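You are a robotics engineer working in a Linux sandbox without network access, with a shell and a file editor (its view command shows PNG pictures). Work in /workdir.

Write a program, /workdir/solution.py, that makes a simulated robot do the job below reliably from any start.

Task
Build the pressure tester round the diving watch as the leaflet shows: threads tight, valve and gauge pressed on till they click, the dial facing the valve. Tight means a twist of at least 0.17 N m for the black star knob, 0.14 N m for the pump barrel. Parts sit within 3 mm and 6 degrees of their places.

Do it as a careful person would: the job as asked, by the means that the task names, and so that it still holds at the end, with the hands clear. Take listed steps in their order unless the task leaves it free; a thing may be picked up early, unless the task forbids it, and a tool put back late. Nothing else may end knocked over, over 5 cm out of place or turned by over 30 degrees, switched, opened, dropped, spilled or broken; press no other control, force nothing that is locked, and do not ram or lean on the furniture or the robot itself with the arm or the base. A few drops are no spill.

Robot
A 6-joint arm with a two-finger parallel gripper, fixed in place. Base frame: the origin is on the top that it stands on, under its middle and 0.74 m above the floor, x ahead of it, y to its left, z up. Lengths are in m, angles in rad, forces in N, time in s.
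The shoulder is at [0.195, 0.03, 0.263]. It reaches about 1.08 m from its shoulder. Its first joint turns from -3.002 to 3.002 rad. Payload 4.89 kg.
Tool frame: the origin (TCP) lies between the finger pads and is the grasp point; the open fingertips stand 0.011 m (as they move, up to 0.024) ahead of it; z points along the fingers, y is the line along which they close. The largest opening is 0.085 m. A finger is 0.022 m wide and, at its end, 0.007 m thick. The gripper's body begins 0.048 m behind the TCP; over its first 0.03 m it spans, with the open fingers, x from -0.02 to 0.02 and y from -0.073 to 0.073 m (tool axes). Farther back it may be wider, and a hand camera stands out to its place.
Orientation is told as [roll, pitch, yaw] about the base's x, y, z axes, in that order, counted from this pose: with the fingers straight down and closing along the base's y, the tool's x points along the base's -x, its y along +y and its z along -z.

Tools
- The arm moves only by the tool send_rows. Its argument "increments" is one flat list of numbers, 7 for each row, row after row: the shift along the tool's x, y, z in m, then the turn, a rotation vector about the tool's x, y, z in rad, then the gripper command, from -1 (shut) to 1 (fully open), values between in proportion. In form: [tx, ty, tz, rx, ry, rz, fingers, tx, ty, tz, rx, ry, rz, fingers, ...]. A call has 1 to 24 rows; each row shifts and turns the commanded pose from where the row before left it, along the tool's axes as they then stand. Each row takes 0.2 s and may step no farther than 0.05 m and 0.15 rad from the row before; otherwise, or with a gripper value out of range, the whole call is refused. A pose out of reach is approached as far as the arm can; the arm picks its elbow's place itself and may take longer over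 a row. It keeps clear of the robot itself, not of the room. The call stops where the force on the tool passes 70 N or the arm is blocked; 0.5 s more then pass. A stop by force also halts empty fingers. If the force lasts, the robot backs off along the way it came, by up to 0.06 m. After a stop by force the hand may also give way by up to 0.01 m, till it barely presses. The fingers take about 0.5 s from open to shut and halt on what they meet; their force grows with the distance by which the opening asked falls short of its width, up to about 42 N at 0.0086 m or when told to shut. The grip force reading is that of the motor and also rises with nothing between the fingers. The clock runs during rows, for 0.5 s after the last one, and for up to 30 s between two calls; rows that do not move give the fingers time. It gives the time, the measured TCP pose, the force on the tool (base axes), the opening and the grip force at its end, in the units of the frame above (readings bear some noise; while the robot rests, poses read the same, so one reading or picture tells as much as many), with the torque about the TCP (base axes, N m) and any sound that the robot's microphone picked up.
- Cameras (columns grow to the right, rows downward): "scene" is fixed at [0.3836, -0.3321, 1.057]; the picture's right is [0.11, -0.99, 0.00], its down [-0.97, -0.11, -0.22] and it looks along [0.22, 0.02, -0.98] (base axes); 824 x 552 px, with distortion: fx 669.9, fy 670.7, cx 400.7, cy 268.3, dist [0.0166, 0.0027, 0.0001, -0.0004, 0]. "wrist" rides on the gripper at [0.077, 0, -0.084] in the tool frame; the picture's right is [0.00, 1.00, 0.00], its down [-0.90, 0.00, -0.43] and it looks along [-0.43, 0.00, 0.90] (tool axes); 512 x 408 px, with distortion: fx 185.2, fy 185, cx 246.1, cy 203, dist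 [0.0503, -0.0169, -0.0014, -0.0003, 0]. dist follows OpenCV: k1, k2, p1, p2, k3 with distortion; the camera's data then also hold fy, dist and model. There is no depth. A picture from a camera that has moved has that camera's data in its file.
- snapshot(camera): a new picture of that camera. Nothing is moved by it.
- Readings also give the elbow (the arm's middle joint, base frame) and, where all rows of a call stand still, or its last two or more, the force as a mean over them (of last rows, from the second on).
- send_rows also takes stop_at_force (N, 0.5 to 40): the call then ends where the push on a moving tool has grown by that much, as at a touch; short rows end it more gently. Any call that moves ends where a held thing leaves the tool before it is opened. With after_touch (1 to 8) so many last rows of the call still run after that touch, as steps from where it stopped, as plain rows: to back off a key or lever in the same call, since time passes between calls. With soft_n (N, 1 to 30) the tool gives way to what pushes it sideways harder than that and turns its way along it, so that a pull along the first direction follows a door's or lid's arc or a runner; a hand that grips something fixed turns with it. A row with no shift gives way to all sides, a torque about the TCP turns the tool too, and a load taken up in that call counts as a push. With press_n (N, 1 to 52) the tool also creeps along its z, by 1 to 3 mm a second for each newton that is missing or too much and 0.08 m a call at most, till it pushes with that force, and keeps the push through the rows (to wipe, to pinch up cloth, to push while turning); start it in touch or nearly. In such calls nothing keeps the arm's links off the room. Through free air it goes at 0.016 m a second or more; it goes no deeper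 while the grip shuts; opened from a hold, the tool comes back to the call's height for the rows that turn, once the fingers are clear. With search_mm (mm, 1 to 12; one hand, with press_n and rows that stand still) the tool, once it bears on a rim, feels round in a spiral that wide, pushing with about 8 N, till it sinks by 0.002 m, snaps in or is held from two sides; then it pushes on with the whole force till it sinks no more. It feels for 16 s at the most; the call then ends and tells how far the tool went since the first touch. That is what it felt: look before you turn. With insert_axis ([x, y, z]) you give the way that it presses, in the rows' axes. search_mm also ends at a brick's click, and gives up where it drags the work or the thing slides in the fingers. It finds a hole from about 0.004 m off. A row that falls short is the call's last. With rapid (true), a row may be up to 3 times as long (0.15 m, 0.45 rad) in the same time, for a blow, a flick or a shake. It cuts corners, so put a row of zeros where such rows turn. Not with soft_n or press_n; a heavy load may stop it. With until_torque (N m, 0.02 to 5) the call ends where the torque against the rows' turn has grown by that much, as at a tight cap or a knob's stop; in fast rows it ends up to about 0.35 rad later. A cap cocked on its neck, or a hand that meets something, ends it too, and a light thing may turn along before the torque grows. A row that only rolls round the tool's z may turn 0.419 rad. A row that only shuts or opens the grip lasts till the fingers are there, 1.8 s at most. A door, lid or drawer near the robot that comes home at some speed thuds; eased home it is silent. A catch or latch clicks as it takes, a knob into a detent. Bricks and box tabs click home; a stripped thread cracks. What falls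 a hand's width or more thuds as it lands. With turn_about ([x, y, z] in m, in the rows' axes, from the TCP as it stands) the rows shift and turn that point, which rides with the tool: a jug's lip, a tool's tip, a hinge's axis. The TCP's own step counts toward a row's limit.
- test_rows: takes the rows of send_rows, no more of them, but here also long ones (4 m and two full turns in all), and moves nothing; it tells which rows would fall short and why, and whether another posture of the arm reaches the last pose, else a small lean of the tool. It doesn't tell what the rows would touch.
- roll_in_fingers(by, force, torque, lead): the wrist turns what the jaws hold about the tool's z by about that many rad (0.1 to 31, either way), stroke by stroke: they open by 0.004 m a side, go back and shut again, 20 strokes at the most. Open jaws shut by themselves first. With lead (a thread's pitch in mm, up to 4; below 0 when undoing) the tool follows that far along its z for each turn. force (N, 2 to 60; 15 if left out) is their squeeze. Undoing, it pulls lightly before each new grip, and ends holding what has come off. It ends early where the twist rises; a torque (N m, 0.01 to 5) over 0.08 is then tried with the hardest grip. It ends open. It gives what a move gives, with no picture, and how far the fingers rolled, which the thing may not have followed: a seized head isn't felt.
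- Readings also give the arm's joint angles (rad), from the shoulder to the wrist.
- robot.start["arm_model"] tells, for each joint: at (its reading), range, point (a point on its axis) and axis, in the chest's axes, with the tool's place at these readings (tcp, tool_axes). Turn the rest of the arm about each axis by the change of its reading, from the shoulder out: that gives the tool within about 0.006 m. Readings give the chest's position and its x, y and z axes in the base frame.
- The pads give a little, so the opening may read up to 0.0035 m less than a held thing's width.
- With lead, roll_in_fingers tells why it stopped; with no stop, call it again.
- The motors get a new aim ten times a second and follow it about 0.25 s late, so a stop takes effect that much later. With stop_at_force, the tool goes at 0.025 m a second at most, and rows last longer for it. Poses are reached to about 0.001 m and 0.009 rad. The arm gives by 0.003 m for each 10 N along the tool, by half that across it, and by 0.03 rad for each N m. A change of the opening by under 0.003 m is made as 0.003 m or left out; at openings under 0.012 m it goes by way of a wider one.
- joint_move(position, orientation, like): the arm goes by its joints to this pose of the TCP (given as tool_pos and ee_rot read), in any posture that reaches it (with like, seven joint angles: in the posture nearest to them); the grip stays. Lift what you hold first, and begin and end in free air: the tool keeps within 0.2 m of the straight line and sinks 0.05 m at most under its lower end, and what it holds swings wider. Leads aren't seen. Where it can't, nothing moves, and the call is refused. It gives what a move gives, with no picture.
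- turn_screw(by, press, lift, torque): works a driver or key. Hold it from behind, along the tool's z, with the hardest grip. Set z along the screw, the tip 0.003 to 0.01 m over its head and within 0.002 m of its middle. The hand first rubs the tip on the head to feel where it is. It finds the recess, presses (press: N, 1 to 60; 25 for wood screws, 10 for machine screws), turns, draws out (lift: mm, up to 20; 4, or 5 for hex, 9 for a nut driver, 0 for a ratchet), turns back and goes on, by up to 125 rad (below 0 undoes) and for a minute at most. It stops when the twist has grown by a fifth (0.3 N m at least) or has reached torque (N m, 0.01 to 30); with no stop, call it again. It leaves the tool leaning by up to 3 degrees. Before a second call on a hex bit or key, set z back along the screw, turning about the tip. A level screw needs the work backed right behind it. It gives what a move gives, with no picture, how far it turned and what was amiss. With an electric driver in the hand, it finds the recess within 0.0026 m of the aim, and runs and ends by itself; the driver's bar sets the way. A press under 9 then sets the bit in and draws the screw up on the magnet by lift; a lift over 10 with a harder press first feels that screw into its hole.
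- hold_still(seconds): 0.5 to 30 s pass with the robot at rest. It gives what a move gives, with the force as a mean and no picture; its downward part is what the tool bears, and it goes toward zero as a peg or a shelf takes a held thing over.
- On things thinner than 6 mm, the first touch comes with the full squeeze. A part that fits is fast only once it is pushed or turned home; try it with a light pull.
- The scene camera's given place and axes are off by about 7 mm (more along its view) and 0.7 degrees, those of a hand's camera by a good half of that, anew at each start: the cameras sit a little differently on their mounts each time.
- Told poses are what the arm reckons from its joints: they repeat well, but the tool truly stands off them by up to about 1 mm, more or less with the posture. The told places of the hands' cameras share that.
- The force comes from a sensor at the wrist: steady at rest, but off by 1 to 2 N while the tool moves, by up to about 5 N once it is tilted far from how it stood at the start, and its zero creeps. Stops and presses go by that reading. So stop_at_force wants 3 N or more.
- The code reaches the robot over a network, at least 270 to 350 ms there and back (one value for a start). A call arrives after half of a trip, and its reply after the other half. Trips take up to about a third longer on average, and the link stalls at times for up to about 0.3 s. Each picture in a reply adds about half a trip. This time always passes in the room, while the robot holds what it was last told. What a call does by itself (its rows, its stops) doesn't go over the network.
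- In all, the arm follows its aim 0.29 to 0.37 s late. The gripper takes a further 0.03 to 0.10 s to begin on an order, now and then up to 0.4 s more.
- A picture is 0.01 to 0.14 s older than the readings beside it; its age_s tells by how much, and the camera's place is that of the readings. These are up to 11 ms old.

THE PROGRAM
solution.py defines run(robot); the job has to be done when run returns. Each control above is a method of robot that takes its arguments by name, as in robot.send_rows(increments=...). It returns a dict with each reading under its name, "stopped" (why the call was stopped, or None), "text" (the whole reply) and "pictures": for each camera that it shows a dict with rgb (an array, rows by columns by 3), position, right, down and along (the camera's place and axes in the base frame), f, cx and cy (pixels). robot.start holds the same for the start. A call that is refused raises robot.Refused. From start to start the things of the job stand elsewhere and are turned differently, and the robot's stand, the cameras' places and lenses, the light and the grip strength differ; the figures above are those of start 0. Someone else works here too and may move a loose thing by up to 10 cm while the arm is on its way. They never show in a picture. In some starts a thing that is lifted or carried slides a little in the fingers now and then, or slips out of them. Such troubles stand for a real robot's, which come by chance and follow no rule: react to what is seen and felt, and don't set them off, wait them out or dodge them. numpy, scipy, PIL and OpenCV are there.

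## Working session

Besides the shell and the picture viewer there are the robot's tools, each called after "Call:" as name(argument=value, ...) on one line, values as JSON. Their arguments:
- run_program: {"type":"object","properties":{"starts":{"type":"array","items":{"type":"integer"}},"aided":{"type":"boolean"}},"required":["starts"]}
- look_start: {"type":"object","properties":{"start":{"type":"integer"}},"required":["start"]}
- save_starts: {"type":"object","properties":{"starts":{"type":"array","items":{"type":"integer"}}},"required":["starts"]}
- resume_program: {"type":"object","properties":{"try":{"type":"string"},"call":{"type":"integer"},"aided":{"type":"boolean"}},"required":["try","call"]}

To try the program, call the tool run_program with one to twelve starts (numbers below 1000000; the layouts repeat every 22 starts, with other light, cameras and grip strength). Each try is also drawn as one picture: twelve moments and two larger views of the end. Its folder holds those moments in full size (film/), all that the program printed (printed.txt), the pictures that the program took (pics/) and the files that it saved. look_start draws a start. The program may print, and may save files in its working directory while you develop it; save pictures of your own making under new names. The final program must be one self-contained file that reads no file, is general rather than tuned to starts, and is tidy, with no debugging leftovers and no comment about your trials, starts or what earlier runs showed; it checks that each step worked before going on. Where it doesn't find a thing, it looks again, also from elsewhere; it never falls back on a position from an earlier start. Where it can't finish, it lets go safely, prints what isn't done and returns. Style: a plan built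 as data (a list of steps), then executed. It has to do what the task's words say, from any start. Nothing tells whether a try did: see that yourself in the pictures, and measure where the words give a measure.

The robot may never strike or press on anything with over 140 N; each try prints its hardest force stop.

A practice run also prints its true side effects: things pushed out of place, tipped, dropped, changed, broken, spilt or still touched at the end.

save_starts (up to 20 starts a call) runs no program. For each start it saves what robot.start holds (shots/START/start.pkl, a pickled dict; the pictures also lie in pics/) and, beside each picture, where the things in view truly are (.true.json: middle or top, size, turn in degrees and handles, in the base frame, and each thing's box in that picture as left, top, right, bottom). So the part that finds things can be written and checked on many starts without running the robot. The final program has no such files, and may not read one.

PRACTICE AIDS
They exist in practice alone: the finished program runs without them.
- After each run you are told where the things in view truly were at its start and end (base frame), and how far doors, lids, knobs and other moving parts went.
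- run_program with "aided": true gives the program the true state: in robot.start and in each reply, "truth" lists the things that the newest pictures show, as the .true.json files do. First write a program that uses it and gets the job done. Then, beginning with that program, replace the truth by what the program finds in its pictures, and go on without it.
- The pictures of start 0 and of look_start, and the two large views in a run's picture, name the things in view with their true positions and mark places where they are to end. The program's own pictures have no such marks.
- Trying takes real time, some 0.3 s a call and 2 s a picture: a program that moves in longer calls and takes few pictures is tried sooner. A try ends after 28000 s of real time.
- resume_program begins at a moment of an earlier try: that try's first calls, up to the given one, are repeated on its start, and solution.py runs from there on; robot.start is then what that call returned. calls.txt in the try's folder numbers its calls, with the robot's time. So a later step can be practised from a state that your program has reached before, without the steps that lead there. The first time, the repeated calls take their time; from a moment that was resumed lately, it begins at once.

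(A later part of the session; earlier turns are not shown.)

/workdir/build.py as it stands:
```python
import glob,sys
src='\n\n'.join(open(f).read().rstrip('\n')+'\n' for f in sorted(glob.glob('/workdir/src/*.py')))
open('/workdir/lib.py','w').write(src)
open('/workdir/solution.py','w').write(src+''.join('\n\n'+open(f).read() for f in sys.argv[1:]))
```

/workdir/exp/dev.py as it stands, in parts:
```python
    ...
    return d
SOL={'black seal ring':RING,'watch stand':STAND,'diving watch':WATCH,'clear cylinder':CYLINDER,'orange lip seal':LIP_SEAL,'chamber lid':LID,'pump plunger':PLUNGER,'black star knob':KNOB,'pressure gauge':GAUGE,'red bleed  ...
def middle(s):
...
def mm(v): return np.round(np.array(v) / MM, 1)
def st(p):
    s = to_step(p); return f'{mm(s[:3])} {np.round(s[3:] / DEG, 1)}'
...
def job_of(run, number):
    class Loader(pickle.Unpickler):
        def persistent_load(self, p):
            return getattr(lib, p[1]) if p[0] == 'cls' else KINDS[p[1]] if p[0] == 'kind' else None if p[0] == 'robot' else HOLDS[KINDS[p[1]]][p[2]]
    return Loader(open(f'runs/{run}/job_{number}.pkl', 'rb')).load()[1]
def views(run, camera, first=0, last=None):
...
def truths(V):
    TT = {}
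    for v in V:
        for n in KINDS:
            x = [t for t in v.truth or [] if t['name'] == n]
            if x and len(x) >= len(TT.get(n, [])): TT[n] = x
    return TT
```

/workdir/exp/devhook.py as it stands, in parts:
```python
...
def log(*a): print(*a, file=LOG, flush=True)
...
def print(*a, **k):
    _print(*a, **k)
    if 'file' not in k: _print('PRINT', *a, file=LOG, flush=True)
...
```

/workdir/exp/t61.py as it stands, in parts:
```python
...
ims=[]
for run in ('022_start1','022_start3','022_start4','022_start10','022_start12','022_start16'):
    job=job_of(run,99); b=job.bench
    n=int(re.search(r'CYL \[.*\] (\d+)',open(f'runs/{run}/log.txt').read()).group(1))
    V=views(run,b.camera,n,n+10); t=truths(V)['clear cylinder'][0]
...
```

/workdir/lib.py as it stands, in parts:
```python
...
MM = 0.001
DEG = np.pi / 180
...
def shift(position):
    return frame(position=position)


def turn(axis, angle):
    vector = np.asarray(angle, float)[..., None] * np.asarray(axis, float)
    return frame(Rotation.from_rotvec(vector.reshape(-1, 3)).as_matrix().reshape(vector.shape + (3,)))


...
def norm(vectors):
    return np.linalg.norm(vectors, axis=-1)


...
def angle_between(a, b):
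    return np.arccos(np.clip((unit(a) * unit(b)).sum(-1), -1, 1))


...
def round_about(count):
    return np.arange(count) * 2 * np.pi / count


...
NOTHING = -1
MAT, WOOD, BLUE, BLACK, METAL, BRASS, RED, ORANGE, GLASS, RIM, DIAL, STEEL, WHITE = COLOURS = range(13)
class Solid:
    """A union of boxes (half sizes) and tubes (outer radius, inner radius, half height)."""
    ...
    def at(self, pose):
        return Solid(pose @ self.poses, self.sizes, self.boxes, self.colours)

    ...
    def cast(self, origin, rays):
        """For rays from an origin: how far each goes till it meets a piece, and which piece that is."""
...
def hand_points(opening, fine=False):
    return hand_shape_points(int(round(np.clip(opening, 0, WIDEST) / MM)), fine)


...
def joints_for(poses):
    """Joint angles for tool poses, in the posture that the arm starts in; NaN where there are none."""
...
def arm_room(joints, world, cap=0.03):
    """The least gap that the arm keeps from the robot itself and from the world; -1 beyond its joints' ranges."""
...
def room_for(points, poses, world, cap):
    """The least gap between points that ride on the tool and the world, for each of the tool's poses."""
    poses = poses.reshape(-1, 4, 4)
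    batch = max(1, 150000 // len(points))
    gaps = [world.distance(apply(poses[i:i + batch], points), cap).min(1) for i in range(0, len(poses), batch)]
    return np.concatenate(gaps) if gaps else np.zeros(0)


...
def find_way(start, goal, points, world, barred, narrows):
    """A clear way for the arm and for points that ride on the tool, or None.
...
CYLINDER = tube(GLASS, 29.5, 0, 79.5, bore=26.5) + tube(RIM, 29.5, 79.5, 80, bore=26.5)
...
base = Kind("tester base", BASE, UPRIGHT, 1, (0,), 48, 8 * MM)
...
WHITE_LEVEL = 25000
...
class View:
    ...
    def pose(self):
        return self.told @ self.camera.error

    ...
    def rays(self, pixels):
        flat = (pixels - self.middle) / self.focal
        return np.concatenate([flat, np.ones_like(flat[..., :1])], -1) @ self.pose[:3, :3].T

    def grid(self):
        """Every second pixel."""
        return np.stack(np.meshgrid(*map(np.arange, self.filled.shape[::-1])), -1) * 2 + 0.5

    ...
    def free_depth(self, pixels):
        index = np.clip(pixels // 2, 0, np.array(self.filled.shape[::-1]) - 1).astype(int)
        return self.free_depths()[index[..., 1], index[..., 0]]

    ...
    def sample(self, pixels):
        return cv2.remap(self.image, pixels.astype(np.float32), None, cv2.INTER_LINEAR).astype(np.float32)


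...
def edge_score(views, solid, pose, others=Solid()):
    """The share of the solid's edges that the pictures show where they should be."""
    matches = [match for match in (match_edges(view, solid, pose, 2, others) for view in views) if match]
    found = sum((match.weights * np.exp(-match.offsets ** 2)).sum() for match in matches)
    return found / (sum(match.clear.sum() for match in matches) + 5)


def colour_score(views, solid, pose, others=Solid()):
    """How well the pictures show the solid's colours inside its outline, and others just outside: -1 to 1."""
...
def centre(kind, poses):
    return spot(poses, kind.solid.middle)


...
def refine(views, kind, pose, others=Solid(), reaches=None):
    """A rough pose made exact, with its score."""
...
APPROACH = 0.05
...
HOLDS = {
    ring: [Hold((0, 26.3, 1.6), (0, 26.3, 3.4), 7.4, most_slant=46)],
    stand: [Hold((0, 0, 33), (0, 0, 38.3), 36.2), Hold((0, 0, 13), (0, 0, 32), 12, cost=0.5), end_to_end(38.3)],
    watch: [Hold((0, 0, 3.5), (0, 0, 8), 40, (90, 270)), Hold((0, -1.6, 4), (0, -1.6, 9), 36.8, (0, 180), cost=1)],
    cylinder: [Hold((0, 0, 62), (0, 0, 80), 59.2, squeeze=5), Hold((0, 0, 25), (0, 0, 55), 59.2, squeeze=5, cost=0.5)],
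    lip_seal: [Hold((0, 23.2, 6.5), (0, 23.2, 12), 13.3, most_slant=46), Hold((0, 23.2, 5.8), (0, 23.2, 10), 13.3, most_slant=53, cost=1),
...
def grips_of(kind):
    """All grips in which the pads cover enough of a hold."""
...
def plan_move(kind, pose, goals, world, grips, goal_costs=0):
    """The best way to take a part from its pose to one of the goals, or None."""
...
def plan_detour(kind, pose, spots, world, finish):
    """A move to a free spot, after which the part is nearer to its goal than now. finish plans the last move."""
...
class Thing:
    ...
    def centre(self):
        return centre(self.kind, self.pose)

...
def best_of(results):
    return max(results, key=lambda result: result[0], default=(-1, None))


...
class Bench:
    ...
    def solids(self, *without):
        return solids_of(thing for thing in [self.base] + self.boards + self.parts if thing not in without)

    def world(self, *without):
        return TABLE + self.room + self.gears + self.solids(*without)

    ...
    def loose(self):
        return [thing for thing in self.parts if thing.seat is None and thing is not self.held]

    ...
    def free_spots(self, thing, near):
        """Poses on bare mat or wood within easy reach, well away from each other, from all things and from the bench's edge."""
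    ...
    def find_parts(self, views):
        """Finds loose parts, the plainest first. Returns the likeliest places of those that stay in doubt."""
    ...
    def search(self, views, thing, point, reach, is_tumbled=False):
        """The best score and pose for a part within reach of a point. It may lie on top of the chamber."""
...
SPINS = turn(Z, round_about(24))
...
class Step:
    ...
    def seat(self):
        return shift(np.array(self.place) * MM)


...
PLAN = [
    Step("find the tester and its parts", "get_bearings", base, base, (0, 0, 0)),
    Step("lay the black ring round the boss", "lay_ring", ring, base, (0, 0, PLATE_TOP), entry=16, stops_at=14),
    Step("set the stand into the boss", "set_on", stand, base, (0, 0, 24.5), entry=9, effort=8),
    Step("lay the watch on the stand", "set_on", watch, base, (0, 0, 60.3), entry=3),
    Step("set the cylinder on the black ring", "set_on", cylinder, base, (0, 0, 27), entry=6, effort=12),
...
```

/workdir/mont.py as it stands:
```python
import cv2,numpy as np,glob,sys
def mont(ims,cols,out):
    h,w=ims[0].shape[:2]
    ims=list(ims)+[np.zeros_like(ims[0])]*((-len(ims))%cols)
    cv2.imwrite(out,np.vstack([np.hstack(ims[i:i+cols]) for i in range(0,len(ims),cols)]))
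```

View /workdir/v/a.png

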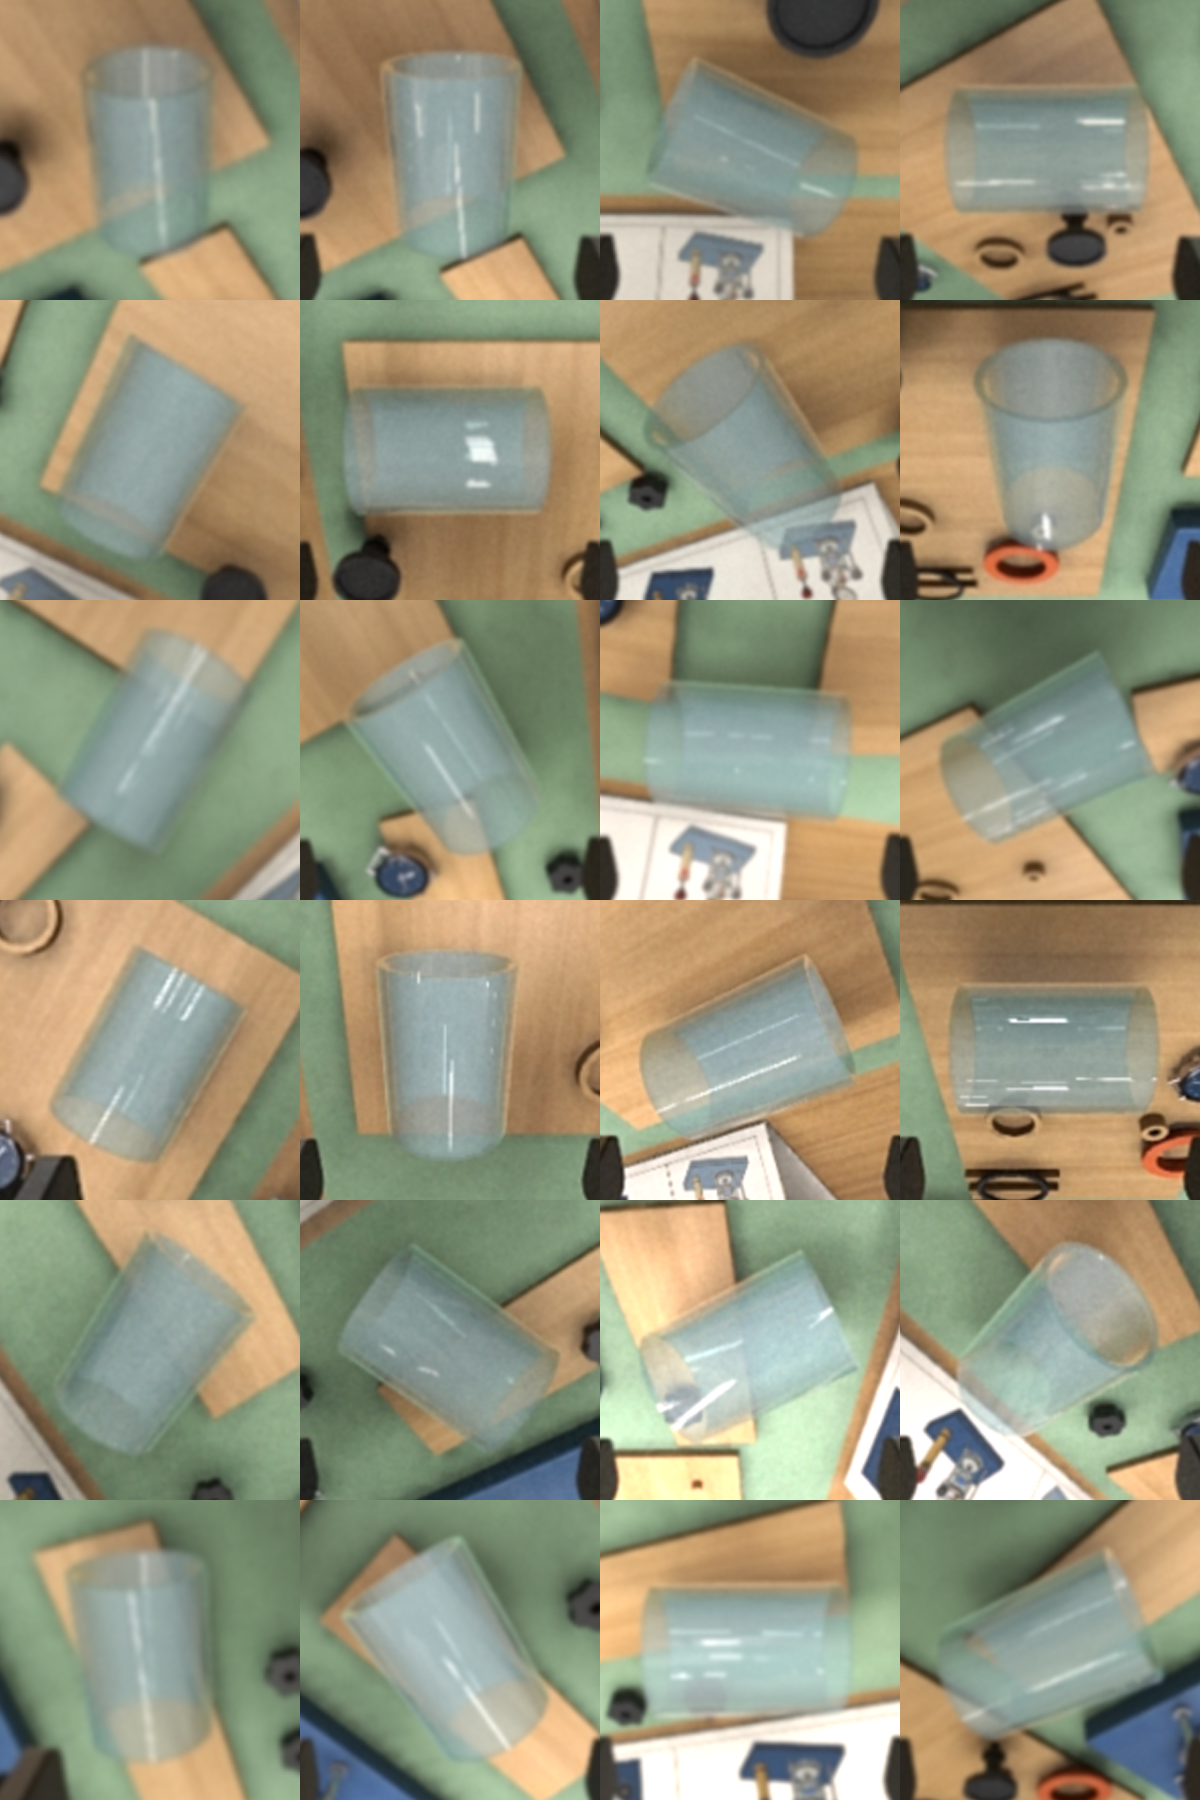

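```bash
cd /workdir && cat > exp/t62.py <<'EOF'
from dev import *
import re
data=[]
def shades(v,px):
    logs=np.log(v.sample(px[None])[0]/WHITE_LEVEL+0.15); return np.stack([logs[:,0]-logs[:,1],logs[:,2]-logs[:,1],logs.mean(1)],1)
for run in ('022_start1','022_start3','022_start4','022_start10','022_start12','022_start16'):
    job=job_of(run,99); b=job.bench
    n=int(re.search(r'CYL \[.*\] (\d+)',open(f'runs/{run}/log.txt').read()).group(1))
    V=views(run,b.camera,n,n+10); t=truths(V)['clear cylinder'][0]; thing=next(x for x in b.parts if x.kind is cylinder); others=b.solids(thing)
    res=[refine(V[4:8],cylinder,shift(t['centre'])@turn(Z,a)@turn(Y,t['tilt']*DEG)@shift(-CYLINDER.middle),others) for a in round_about(18)]
    q,p=best_of(res)
    print(run,'q',round(q,2),mm(centre(cylinder,p)-t['centre']),'edge',[round(edge_score([v],CYLINDER,p,others),2) for v in V],'col',[round(colour_score([v],CYLINDER,p,others),2) for v in V])
    data.append((run,n,p))
    for walls in (1,2):
        S=[]
        for v in V:
            g=v.grid().reshape(-1,2); r=v.rays(g); d,k=CYLINDER.at(p).cast(v.eye,r); hit=(k!=NOTHING)&(d<v.free_depth(g))
            g,r,d=g[hit],r[hit],d[hit]
            d2,k2=CYLINDER.at(p).cast(v.eye+r*(d[:,None]+0.012),r)
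            S.append(shades(v,g[(k2!=NOTHING)==(walls==2)]))
        S=np.concatenate(S); print('   walls',walls,len(S),np.percentile(S,10,0),np.median(S,0),np.percentile(S,90,0))
pickle.dump(data,open('exp/lying.pkl','wb'))
EOF
python3 exp/t62.py 2>&1 | sed 's/np.float64//g'
```

```text
022_start1 q 0.42 [ 1.5 -0.3  0.1] edge [(0.27), (0.38), (0.43), (0.25), (0.26), (0.47), (0.37), (0.54), (0.23), (0.36)] col [(0.38), (0.26), (0.25), (0.46), (0.05), (0.29), (0.15), (0.38), (0.47), (0.25)]
   walls 1 11885 [-0.122 -0.16  -0.098] [-0.063 -0.055  0.033] [ 0.051 -0.015  0.135]
   walls 2 198 [-0.087 -0.174 -0.089] [-0.041 -0.056  0.022] [ 0.046 -0.031  0.132]
022_start3 q 0.42 [ 1.1 -0.4  0.3] edge [(0.51), (0.41), (0.35), (0.48), (0.41), (0.16), (0.47), (0.39), (0.2), (0.5)] col [(0.1), (0.36), (0.42), (0.26), (0.14), (0.29), (0.56), (0.2), (0.12), (-0.02)]
   walls 1 13739 [-0.112 -0.165 -0.089] [-0.065 -0.049  0.051] [ 0.045 -0.012  0.167]
   walls 2 220 [-0.105 -0.204 -0.058] [-0.045 -0.074  0.052] [ 0.075 -0.042  0.16 ]
022_start4 q 0.45 [ 0.1 -0.6  0.2] edge [(0.35), (0.33), (0.48), (0.34), (0.29), (0.37), (0.25), (0.55), (0.19), (0.3)] col [(0.08), (0.32), (0.39), (0.6), (0.34), (0.2), (0.46), (0.23), (0.78), (-0.13)]
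   walls 1 13906 [-0.151 -0.15  -0.081] [-0.119 -0.056  0.088] [ 0.002 -0.01   0.219]
   walls 2 190 [-0.12  -0.198 -0.047] [-0.052 -0.074  0.109] [ 0.07  -0.039  0.245]
022_start10 q 0.35 [ 1.9 -0.4  1.1] edge [(0.42), (0.32), (0.47), (0.34), (0.46), (0.35), (0.3), (0.54), (0.36), (0.4)] col [(-0.01), (0.24), (0.11), (0.11), (-0.12), (0.04), (0.01), (0.33), (0.23), (0.03)]
   walls 1 12667 [-0.112 -0.161 -0.049] [-0.057 -0.044  0.1  ] [ 0.058 -0.     0.204]
Traceback (most recent call last):
  File "/workdir/exp/t62.py", line 20, in <module>
    S.append(shades(v,g[(k2!=NOTHING)==(walls==2)]))
             ~~~~~~^^^^^^^^^^^^^^^^^^^^^^^^^^^^^^^^
  File "/workdir/exp/t62.py", line 5, in shades
    logs=np.log(v.sample(px[None])[0]/WHITE_LEVEL+0.15); return np.stack([logs[:,0]-logs[:,1],logs[:,2]-logs[:,1],logs.mean(1)],1)
                ~~~~~~~~^^^^^^^^^^
  File "/workdir/lib.py", line 890, in sample
    return cv2.remap(self.image, pixels.astype(np.float32), None, cv2.INTER_LINEAR).astype(np.float32)
           ~~~~~~~~~^^^^^^^^^^^^^^^^^^^^^^^^^^^^^^^^^^^^^^^^^^^^^^^^^^^^^^^^^^^^^^^
cv2.error: OpenCV(4.12.0) /io/opencv/modules/imgproc/src/imgwarp.cpp:1703: error: (-215:Assertion failed) !_map1.empty() in function 'remap'
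```

```bash
cd /workdir && cat > exp/p60.py <<'EOF'
from exp.sub import sub
sub('40', """(GLASS, .06, -.18, -.1, .035, .025, .2),
""", """(GLASS, .06, -.18, -.1, .035, .025, .2),
          (GLASS, -.13, -.055, .07, .025, .03, .14), (GLASS, -.075, -.04, .07, .025, .03, .14), (GLASS, -.03, -.085, .05, .03, .025, .14),
""")
EOF
python3 -m exp.p60 && python3 build.py && cat > exp/t62.py <<'EOF'
from dev import *
import re
def f2(x): return ' '.join(f'{a:.2f}' for a in x)
for run in ('022_start1','022_start3','022_start4','022_start10','022_start12','022_start16'):
    job=job_of(run,99); b=job.bench
    n=int(re.search(r'CYL \[.*\] (\d+)',open(f'runs/{run}/log.txt').read()).group(1))
    V=views(run,b.camera,n,n+10); t=truths(V)['clear cylinder'][0]; thing=next(x for x in b.parts if x.kind is cylinder); others=b.solids(thing)
    thing.pose=None; point=np.array(t['centre'])
    t0=time.time(); q1,p1=b.search(V[:4],thing,point*(1,1,0)+(0.03,0.04,0),0.13,True); t1=time.time()-t0
    q,p=b.search(V[4:7],thing,point,0.03)
    print(run,f'round {q1:.2f}',mm(centre(cylinder,p1)-point) if p1 is not None else None,f'{t1:.0f}s close {q:.2f}',mm(centre(cylinder,p)-point),f"tilt {angle_between(p[:3,2],Z)/DEG:.0f}/{t['tilt']}",'\n   edge',f2(edge_score([v],CYLINDER,p,others) for v in V),'col',f2(colour_score([v],CYLINDER,p,others) for v in V))
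EOF
python3 exp/t62.py
```

```text
022_start1 round 0.73 [ 0.8  0.5 -0.7] 3s close 0.73 [ 1.7 -0.6  0. ] tilt 90/90 
   edge 0.31 0.34 0.46 0.26 0.40 0.49 0.39 0.49 0.30 0.36 col 0.87 0.82 0.82 0.81 0.81 0.79 0.83 0.86 0.84 0.83
022_start3 round 0.76 [ 1.5 -0.3  0.3] 2s close 0.72 [ 1.3 -0.2  0.3] tilt 90/90 
   edge 0.57 0.40 0.31 0.49 0.49 0.30 0.43 0.33 0.39 0.56 col 0.83 0.80 0.76 0.88 0.87 0.79 0.79 0.81 0.82 0.78
022_start4 round 0.73 [ 0.3 -0.6 -0.6] 3s close 0.71 [ 0.1 -0.6  0.3] tilt 96/97 
   edge 0.26 0.28 0.53 0.44 0.44 0.45 0.21 0.43 0.28 0.43 col 0.80 0.83 0.82 0.83 0.86 0.83 0.83 0.84 0.81 0.70
022_start10 round 0.80 [ 1.1 -1.1  1.1] 3s close 0.72 [ 1.9 -0.3  1. ] tilt 90/90 
   edge 0.61 0.41 0.62 0.38 0.58 0.48 0.39 0.55 0.40 0.47 col 0.81 0.75 0.85 0.81 0.76 0.78 0.63 0.77 0.84 0.74
022_start12 round 0.78 [-0.3 -0.1  0. ] 4s close 0.73 [ 0.2  0.2 -0.1] tilt 101/79 
   edge 0.55 0.47 0.32 0.48 0.51 0.48 0.46 0.43 0.36 0.47 col 0.85 0.81 0.82 0.80 0.82 0.61 0.80 0.76 0.79 0.79
022_start16 round 0.63 [ 0.2 -3.1  0.4] 3s close 0.59 [ 1.8 -2.7  1.8] tilt 91/90 
   edge 0.13 0.36 0.36 0.22 0.22 0.39 0.36 0.27 0.22 0.37 col 0.63 0.68 0.74 0.66 0.59 0.72 0.56 0.61 0.55 0.68
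```

```bash
cd /workdir && cat > exp/t63.py <<'EOF'
from dev import *
import re, sys
def surveys(run):
    out=[]; last=-1
    for l in open(f'runs/{run}/log.txt'):
        m=re.match(r'\d+ snap (\d+)',l)
        if m: last=int(m.group(1))
        if l.startswith('> survey'): first=last+1
        if l.startswith('SURVEY'): out.append((first,last+1))
    return out
def trial(run,k,job):
    b=job_of(run,job).bench; first,last=surveys(run)[k]
    V=views(run,b.camera,0 if k==0 else first,min(last,first+15)); T=truths(V)
    for t in b.loose(): t.pose=None; t.missed_at=[]
    b.find_parts(V); o=''
    for p in b.loose():
        if p.pose is None: o+=f' {p.kind.name.split()[-1]}:MISSING'; continue
        e=min(norm(p.centre-t['centre']) for t in T[p.kind.name])/MM
        o+=f" {p.kind.name.split()[-1][:4]}:{p.quality*100:.0f}"+(f'/{e:.0f}!' if e>4 else '')
    print(run,o,flush=True)
if __name__=='__main__':
    jobs=[(f'020_start{s}',0,1) for s in (2,10,12,15,16,18,19,20,21,3)]+[(f'021_start{s}',k,99) for s in (22,25,29,35) for k in (1,2)]
    for j in jobs[int(sys.argv[1])::2]: trial(*j)
EOF
python3 exp/t63.py 0 > v/o0.txt 2>&1 & python3 exp/t63.py 1 > v/o1.txt 2>&1; wait; cat v/o0.txt v/o1.txt; grep -h SURVEY runs/020_*/log.txt | grep -o 'cylinder:[^ ]*' | tr '\n' ' '
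```

```text
020_start2  ring:69 stan:80 watc:66 cyli:64 seal:82 lid:69 knob:69 knob:69 knob:67 valv:54 gaug:67 barr:73 plun:54
020_start12  ring:72 stan:80 watc:65 cyli:69 seal:82 lid:70 knob:77 knob:75 knob:74 valv:75 gaug:76 barr:80 plun:60
020_start16  ring:75 stan:80 watc:60/4! cyli:68 seal:80 lid:67 knob:75 knob:72 knob:70 valv:74 gaug:61 barr:69 plun:56
020_start19  ring:80 stan:85 watc:73 cyli:73 seal:78 lid:64/4! knob:79 knob:76 knob:75 valv:79 gaug:78 barr:81 plun:82
020_start21  ring:70 stan:81 watc:72 cyli:60 seal:83 lid:66 knob:74 knob:73 knob:68 valv:73 gaug:75 barr:83 plunger:MISSING
021_start22  cyli:81 seal:82 lid:63 knob:75 knob:74 knob:74 valv:71 gaug:74 barr:81 plun:71
021_start25  cyli:77 seal:MISSING lid:68/20! knob:77 knob:73 knob:72 valv:76 gaug:67 barr:78 plun:75
021_start29  cyli:53 seal:83 lid:69 knob:76 knob:75 knob:73 valv:69 gaug:78 barr:84 plun:65
021_start35  cyli:74 seal:73 lid:73 knob:73 knob:71 knob:71 valv:72 gaug:71 barr:74 plun:62
020_start10  ring:76 stan:79 watc:70 cyli:79 seal:84 lid:73 knob:75 knob:71 knob:MISSING valv:74 gaug:73 barr:84 plun:65
020_start15  ring:67 stan:80 watc:55 cyli:68 seal:70 lid:68 knob:73 knob:73 knob:71 valv:60 gaug:67 barr:77 plun:61
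020_start18  ring:77 stan:76 watc:59 cyli:62 seal:82 lid:69 knob:73 knob:73 knob:70 valv:76 gaug:69 barr:81 plun:58
020_start20  ring:80 stan:81 watc:69 cyli:74 seal:84 lid:74 knob:78 knob:74 knob:68 valv:68 gaug:74 barr:69 plun:64
020_start3  ring:78 stan:72 watc:65 cyli:72 seal:82 lid:67 knob:77 knob:77 knob:72 valv:75 gaug:73 barr:76 plun:66
021_start22  cyli:79 seal:82 lid:61 knob:74 knob:73 knob:64 valv:76 gaug:78 barr:77 plunger:MISSING
021_start25  cyli:72 seal:MISSING lid:71 knob:74 knob:73 knob:73 valv:78 gaug:72 barr:84 plun:68
021_start29  cylinder:MISSING seal:83 lid:67/20! knob:76 knob:73 knob:72 valv:71 gaug:77 barr:83 plun:79
021_start35  cyli:73 seal:73 lid:70 knob:77 knob:72 knob:71 valv:72 gaug:71 barr:75 plun:62
cylinder:79/2 cylinder:70/1 cylinder:69/2 cylinder:68/2 cylinder:66/1 cylinder:MISSING cylinder:MISSING cylinder:MISSING cylinder:MISSING cylinder:MISSING cylinder:MISSING cylinder:MISSING cylinder:MISSING cylinder:MISSING cylinder:MISSING cylinder:MISSING cylinder:MISSING cylinder:MISSING cylinder:MISSING cylinder:MISSING cylinder:MISSING cylinder:MISSING cylinder:MISSING cylinder:MISSING cylinder:MISSING cylinder:MISSING cylinder:MISSING cylinder:MISSING cylinder:MISSING cylinder:MISSING cylinder:MISSING cylinder:MISSING cylinder:73/1 cylinder:67/0 cylinder:73/1 cylinder:77/0 cylinder:73/1 cylinder:62/1 cylinder:58/2 
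```

```bash
cd /workdir && for d in runs/0{19,20,21,22}_*; do awk -v d=$d '/^TAKE/{take=$0; n=0} /^located/{k=$2} / send /{n++; prev=cur; cur=$0} /slipped out/{split(prev,a,"["); split(cur,b,"["); match(take,/to \[[^]]*\]/); to=substr(take,RSTART,RLENGTH); match(prev,/t[0-9]+ \[[^]]*\]/); p=substr(prev,RSTART,RLENGTH); match(cur,/t[0-9]+ \[[^]]*\]/); c=substr(cur,RSTART,RLENGTH); print substr(d,6),k,"call",n,p,"->",c,to}' $d/log.txt; done | cut -c1-170
```

```text
019_start1 valve call 13 t1375 [ 477.6 -845.4   79.2] -> t1379 [ 366.4 -840.2  157.8] to [  51.5 -562.     6.6]
019_start11 valve call 19 t399 [ 198.1 -464.8  150. ] -> t406 [ 194.5 -463.9  145.8] to [ 214.  -449.7  117.6]
019_start3 barrel call 9 t670 [ 456.5 -860.9   88.6] -> t677 [  76.5 -623.   105.7] to [  32.  -521.    12.7]
019_start4 valve call 13 t1483 [391.4 443.9  78.2] -> t1486 [369.8 462.4 100. ] to [231.2 541.1 127.7]
019_start7 ring call 36 t219 [ 558.7 -219.5   47.2] -> t221 [ 557.9 -219.2   75.3] to [ 559.2 -220.3   36. ]
020_start10 ring call 55 t266 [ 238.7 -450.6   52.6] -> t268 [ 238.6 -449.6   81.5] to [ 239.7 -450.8   36. ]
020_start10 cylinder call 12 t559 [ 417.7 -101.8  133.8] -> t562 [ 417.8 -108.3  223.1] to [ 239.6 -450.7   27. ]
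020_start10 knob call 11 t1287 [ 358.7 -408.2   48.5] -> t1289 [ 357.5 -408.1   84.4] to [ 216.3 -490.   126.8]
020_start20 ring call 14 t238 [ 166.  -449.7  192. ] -> t239 [ 170.2 -446.8  192.3] to [ 239.8 -399.    36. ]
020_start21 ring call 35 t330 [ 239.3 -450.1   52.6] -> t332 [ 239.5 -449.3   85.4] to [ 239.3 -450.2   36. ]
020_start3 seal call 12 t578 [ 252.9 -405.9   89.6] -> t581 [ 252.4 -406.7  170. ] to [ 246.5 -559.1  101.2]
020_start3 seal call 12 t2305 [ 393.6 -366.6   47.2] -> t2307 [ 393.4 -366.4   84.9] to [ 394.4 -390.4   20. ]
021_start35 watch call 11 t487 [ 312.6 -358.6   42.6] -> t488 [ 312.  -357.    72.3] to [ 263.2 -345.9    8. ]
021_start35 watch call 11 t556 [ 282.3 -347.1   48.4] -> t558 [ 282.  -346.8   87.1] to [ 240.  -549.3   60.3]
021_start39 knob call 12 t901 [548.   39.1  78.9] -> t904 [540.6  15.2 172.8] to [ 442.9 -136.   126.8]
021_start40 knob call 12 t1052 [ 407.3 -369.4   89.3] -> t1055 [ 399.8 -379.9  122.9] to [ 392.8 -379.9    8. ]
022_start1 valve call 13 t298 [ 390.1 -627.3  300.9] -> t304 [ 338.1 -776.1  215.5] to [ 260.8 -873.4   22.9]
022_start4 valve call 11 t242 [-51.9 454.6  48. ] -> t244 [-51.6 454.8  85.5] to [-47.4 438.    8. ]
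```

```bash
cd /workdir && cat > exp/t64.py <<'EOF'
from dev import *
for kind in HOLDS:
    for n,h in enumerate(HOLDS[kind]):
        G=[g for g in grips_of(kind) if g.hold is h]; G=G[::max(1,len(G)//150)]
        ok=[[room_for(hand_points(g.width+m,True),g.pose,kind.solid,0.01)[0]>0.3*MM for g in G] for m in (0.006,0.003,0.002)]
        print(kind.name,n,len(G),np.sum(ok,1))
EOF
python3 exp/t64.py; cat > exp/t65.py <<'EOF'
from dev import *
job=job_of('021_start33',99); b=job.bench; arm=job.arm
thing=next(t for t in b.parts if t.kind is barrel); world=b.world(thing)
grips=[g for g in grips_of(barrel) if g.hold is HOLDS[barrel][0] and g.is_square]
finish=lambda p: plan_move(barrel,p,b.base.pose@PLAN[22].seat@shift(Z*0.004)@SPINS,world,grips)
m=plan_detour(barrel,thing.pose,b.free_spots(thing,thing.centre),world,finish)
goal=thing.pose@m.on_part@shift(-Z*APPROACH); W=b.world()
print(st(goal), joints_for(goal), arm.joints, m.opening)
print('room',room_for(hand_points(m.opening),goal,W,0.03),arm_room(joints_for(goal),W), 'self',arm_room(joints_for(goal),Solid()))
ends=joints_for(np.stack([arm.pose,goal]))
for nar in (0,0.12):
    w=find_way(*ends,hand_points(m.opening),W,set(),nar); print(nar,w and (w[0],arm_room(w[1],Solid()).min()))
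for h in (0.04,0.09,0.15,0.22):
    p=shift(Z*h)@goal; print(h,joints_for(p),arm_room(joints_for(p),W),room_for(hand_points(m.opening),p,W,0.03))
for h in (0.05,0.12):
    p=goal@shift(-Z*h); print('back',h,joints_for(p),arm_room(joints_for(p),W),room_for(hand_points(m.opening),p,W,0.03))
EOF
python3 exp/t65.py; awk '/===== 22/,0' runs/021_start33/log.txt | sed -n '10,22p' | cut -c1-150; sed -n '1530,1545p' runs/021_start33/calls.txt | cut -c1-200
```

```text
black seal ring 0 155 [69 41 39]
watch stand 0 150 [150 150 150]
watch stand 1 154 [48  0  0]
watch stand 2 70 [70 70 70]
diving watch 0 154 [154 154 154]
diving watch 1 156 [156 156 156]
clear cylinder 0 154 [115 115 115]
clear cylinder 1 154 [148 138 124]
orange lip seal 0 155 [27 16 10]
orange lip seal 1 156 [23 12  8]
orange lip seal 2 150 [150 150 150]
chamber lid 0 151 [24 22 23]
chamber lid 1 151 [56 53 53]
chamber lid 2 151 [56 53 53]
chamber lid 3 151 [56 53 53]
black star knob 0 150 [150 150 150]
black star knob 1 70 [70 70 70]
red bleed valve 0 160 [160 160 160]
red bleed valve 1 151 [151 151 151]
red bleed valve 2 70 [70 70 70]
pressure gauge 0 154 [154 154 154]
pressure gauge 1 154 [154 151 147]
pressure gauge 2 154 [154 151 147]
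pressure gauge 3 154 [99 92 89]
pressure gauge 4 154 [99 92 89]
pressure gauge 5 155 [58 55 55]
pressure gauge 6 155 [155 155 155]
pump barrel 0 161 [145 145 145]
pump barrel 1 152 [146 115 106]
pump barrel 2 153 [132 132 132]
pump plunger 0 155 [141 141 141]
pump plunger 1 152 [55 52 50]
pump plunger 2 157 [138 138 138]
[  65.4 -595.4   63.6] [128.8 -34.3  37.6] [[-2.041  0.858  2.276  3.84   0.952  1.856]] [-1.602  0.744  1.485  2.056  1.876  2.093] 0.0288
room [0.024] [0.022] self [0.022]
0 None
0.12 None
0.04 [[-2.041  0.733  2.306  3.745  0.952  1.856]] [-0.002] [0.03]
0.09 [[-2.041  0.575  2.326  3.607  0.952  1.856]] [-0.025] [0.03]
0.15 [[-2.041  0.392  2.323  3.421  0.952  1.856]] [-0.026] [0.03]
0.22 [[-2.041  0.202  2.283  3.191  0.952  1.856]] [-0.025] [0.03]
back 0.05 [[-2.119  0.745  2.403  3.808  0.902  1.78 ]] [-0.023] [0.03]
back 0.12 [[-2.253  0.546  2.568  3.679  0.825  1.635]] [-0.087] [0.03]
located barrel 0.78 [  86.  -650.3   17.4] err [-1.  -1.3  0.4] tilt 96.0 true 96
TAKE lean -52 hold 1 at [-19.5   0.   61. ] cost 1.71 open 28.8 37.8 tilts [52, 52] to [ 384.1 -483.6    8. ] tilt 0
1527 send 1  t3380 [  70.1 -649.1   91.5] F [-1.4 -1.6 -0.9] T [0.19, -0.22, 0.06] o 28.9 0.1  
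PRINT screw the pump barrel onto its stud: no clear way for the arm
1528 send 2  t3382 [  69.9 -649.2  111.3] F [-1.8 -1.5 -1.1] T [0.16, -0.27, 0.05] o 28.9 0.0  
> insert
> locate
1529 send 1  t3383 [  69.9 -649.1  111.1] F [-1.8 -1.4 -1.2] T [0.15, -0.29, 0.05] o 28.9 0.0  
1530 send 1  t3385 [  69.9 -649.2  111.1] F [-1.6 -1.4 -1.2] T [0.15, -0.26, 0.06] o 85.1 0.0  
1532 send 5  t3387 [  96.7 -649.7   92. ] F [-0.9  0.   0.5] T [-0.05, -0.13, 0.01] o 85.1 0.1  
1533 snap 313
1534 send 18  t3393 [  94.9 -636.    91.1] F [-0.3 -0.7  0. ] T [0.04, -0.05, 0.01] o 85.1 0.1  
1535 snap 314
1530 3385.0 s send_rows
1531 3385.3 s test_rows
1532 3387.3 s send_rows
1533 3387.7 s snapshot
1534 3392.7 s send_rows
1535 3393.1 s snapshot
1536 3397.0 s send_rows
1537 3397.3 s snapshot
1538 3401.1 s send_rows
1539 3403.7 s send_rows
1540 3404.9 s send_rows
1541 3406.5 s send_rows
1542 3408.6 s send_rows
1543 3408.9 s snapshot
1544 3413.9 s send_rows
1545 3414.2 s snapshot
```

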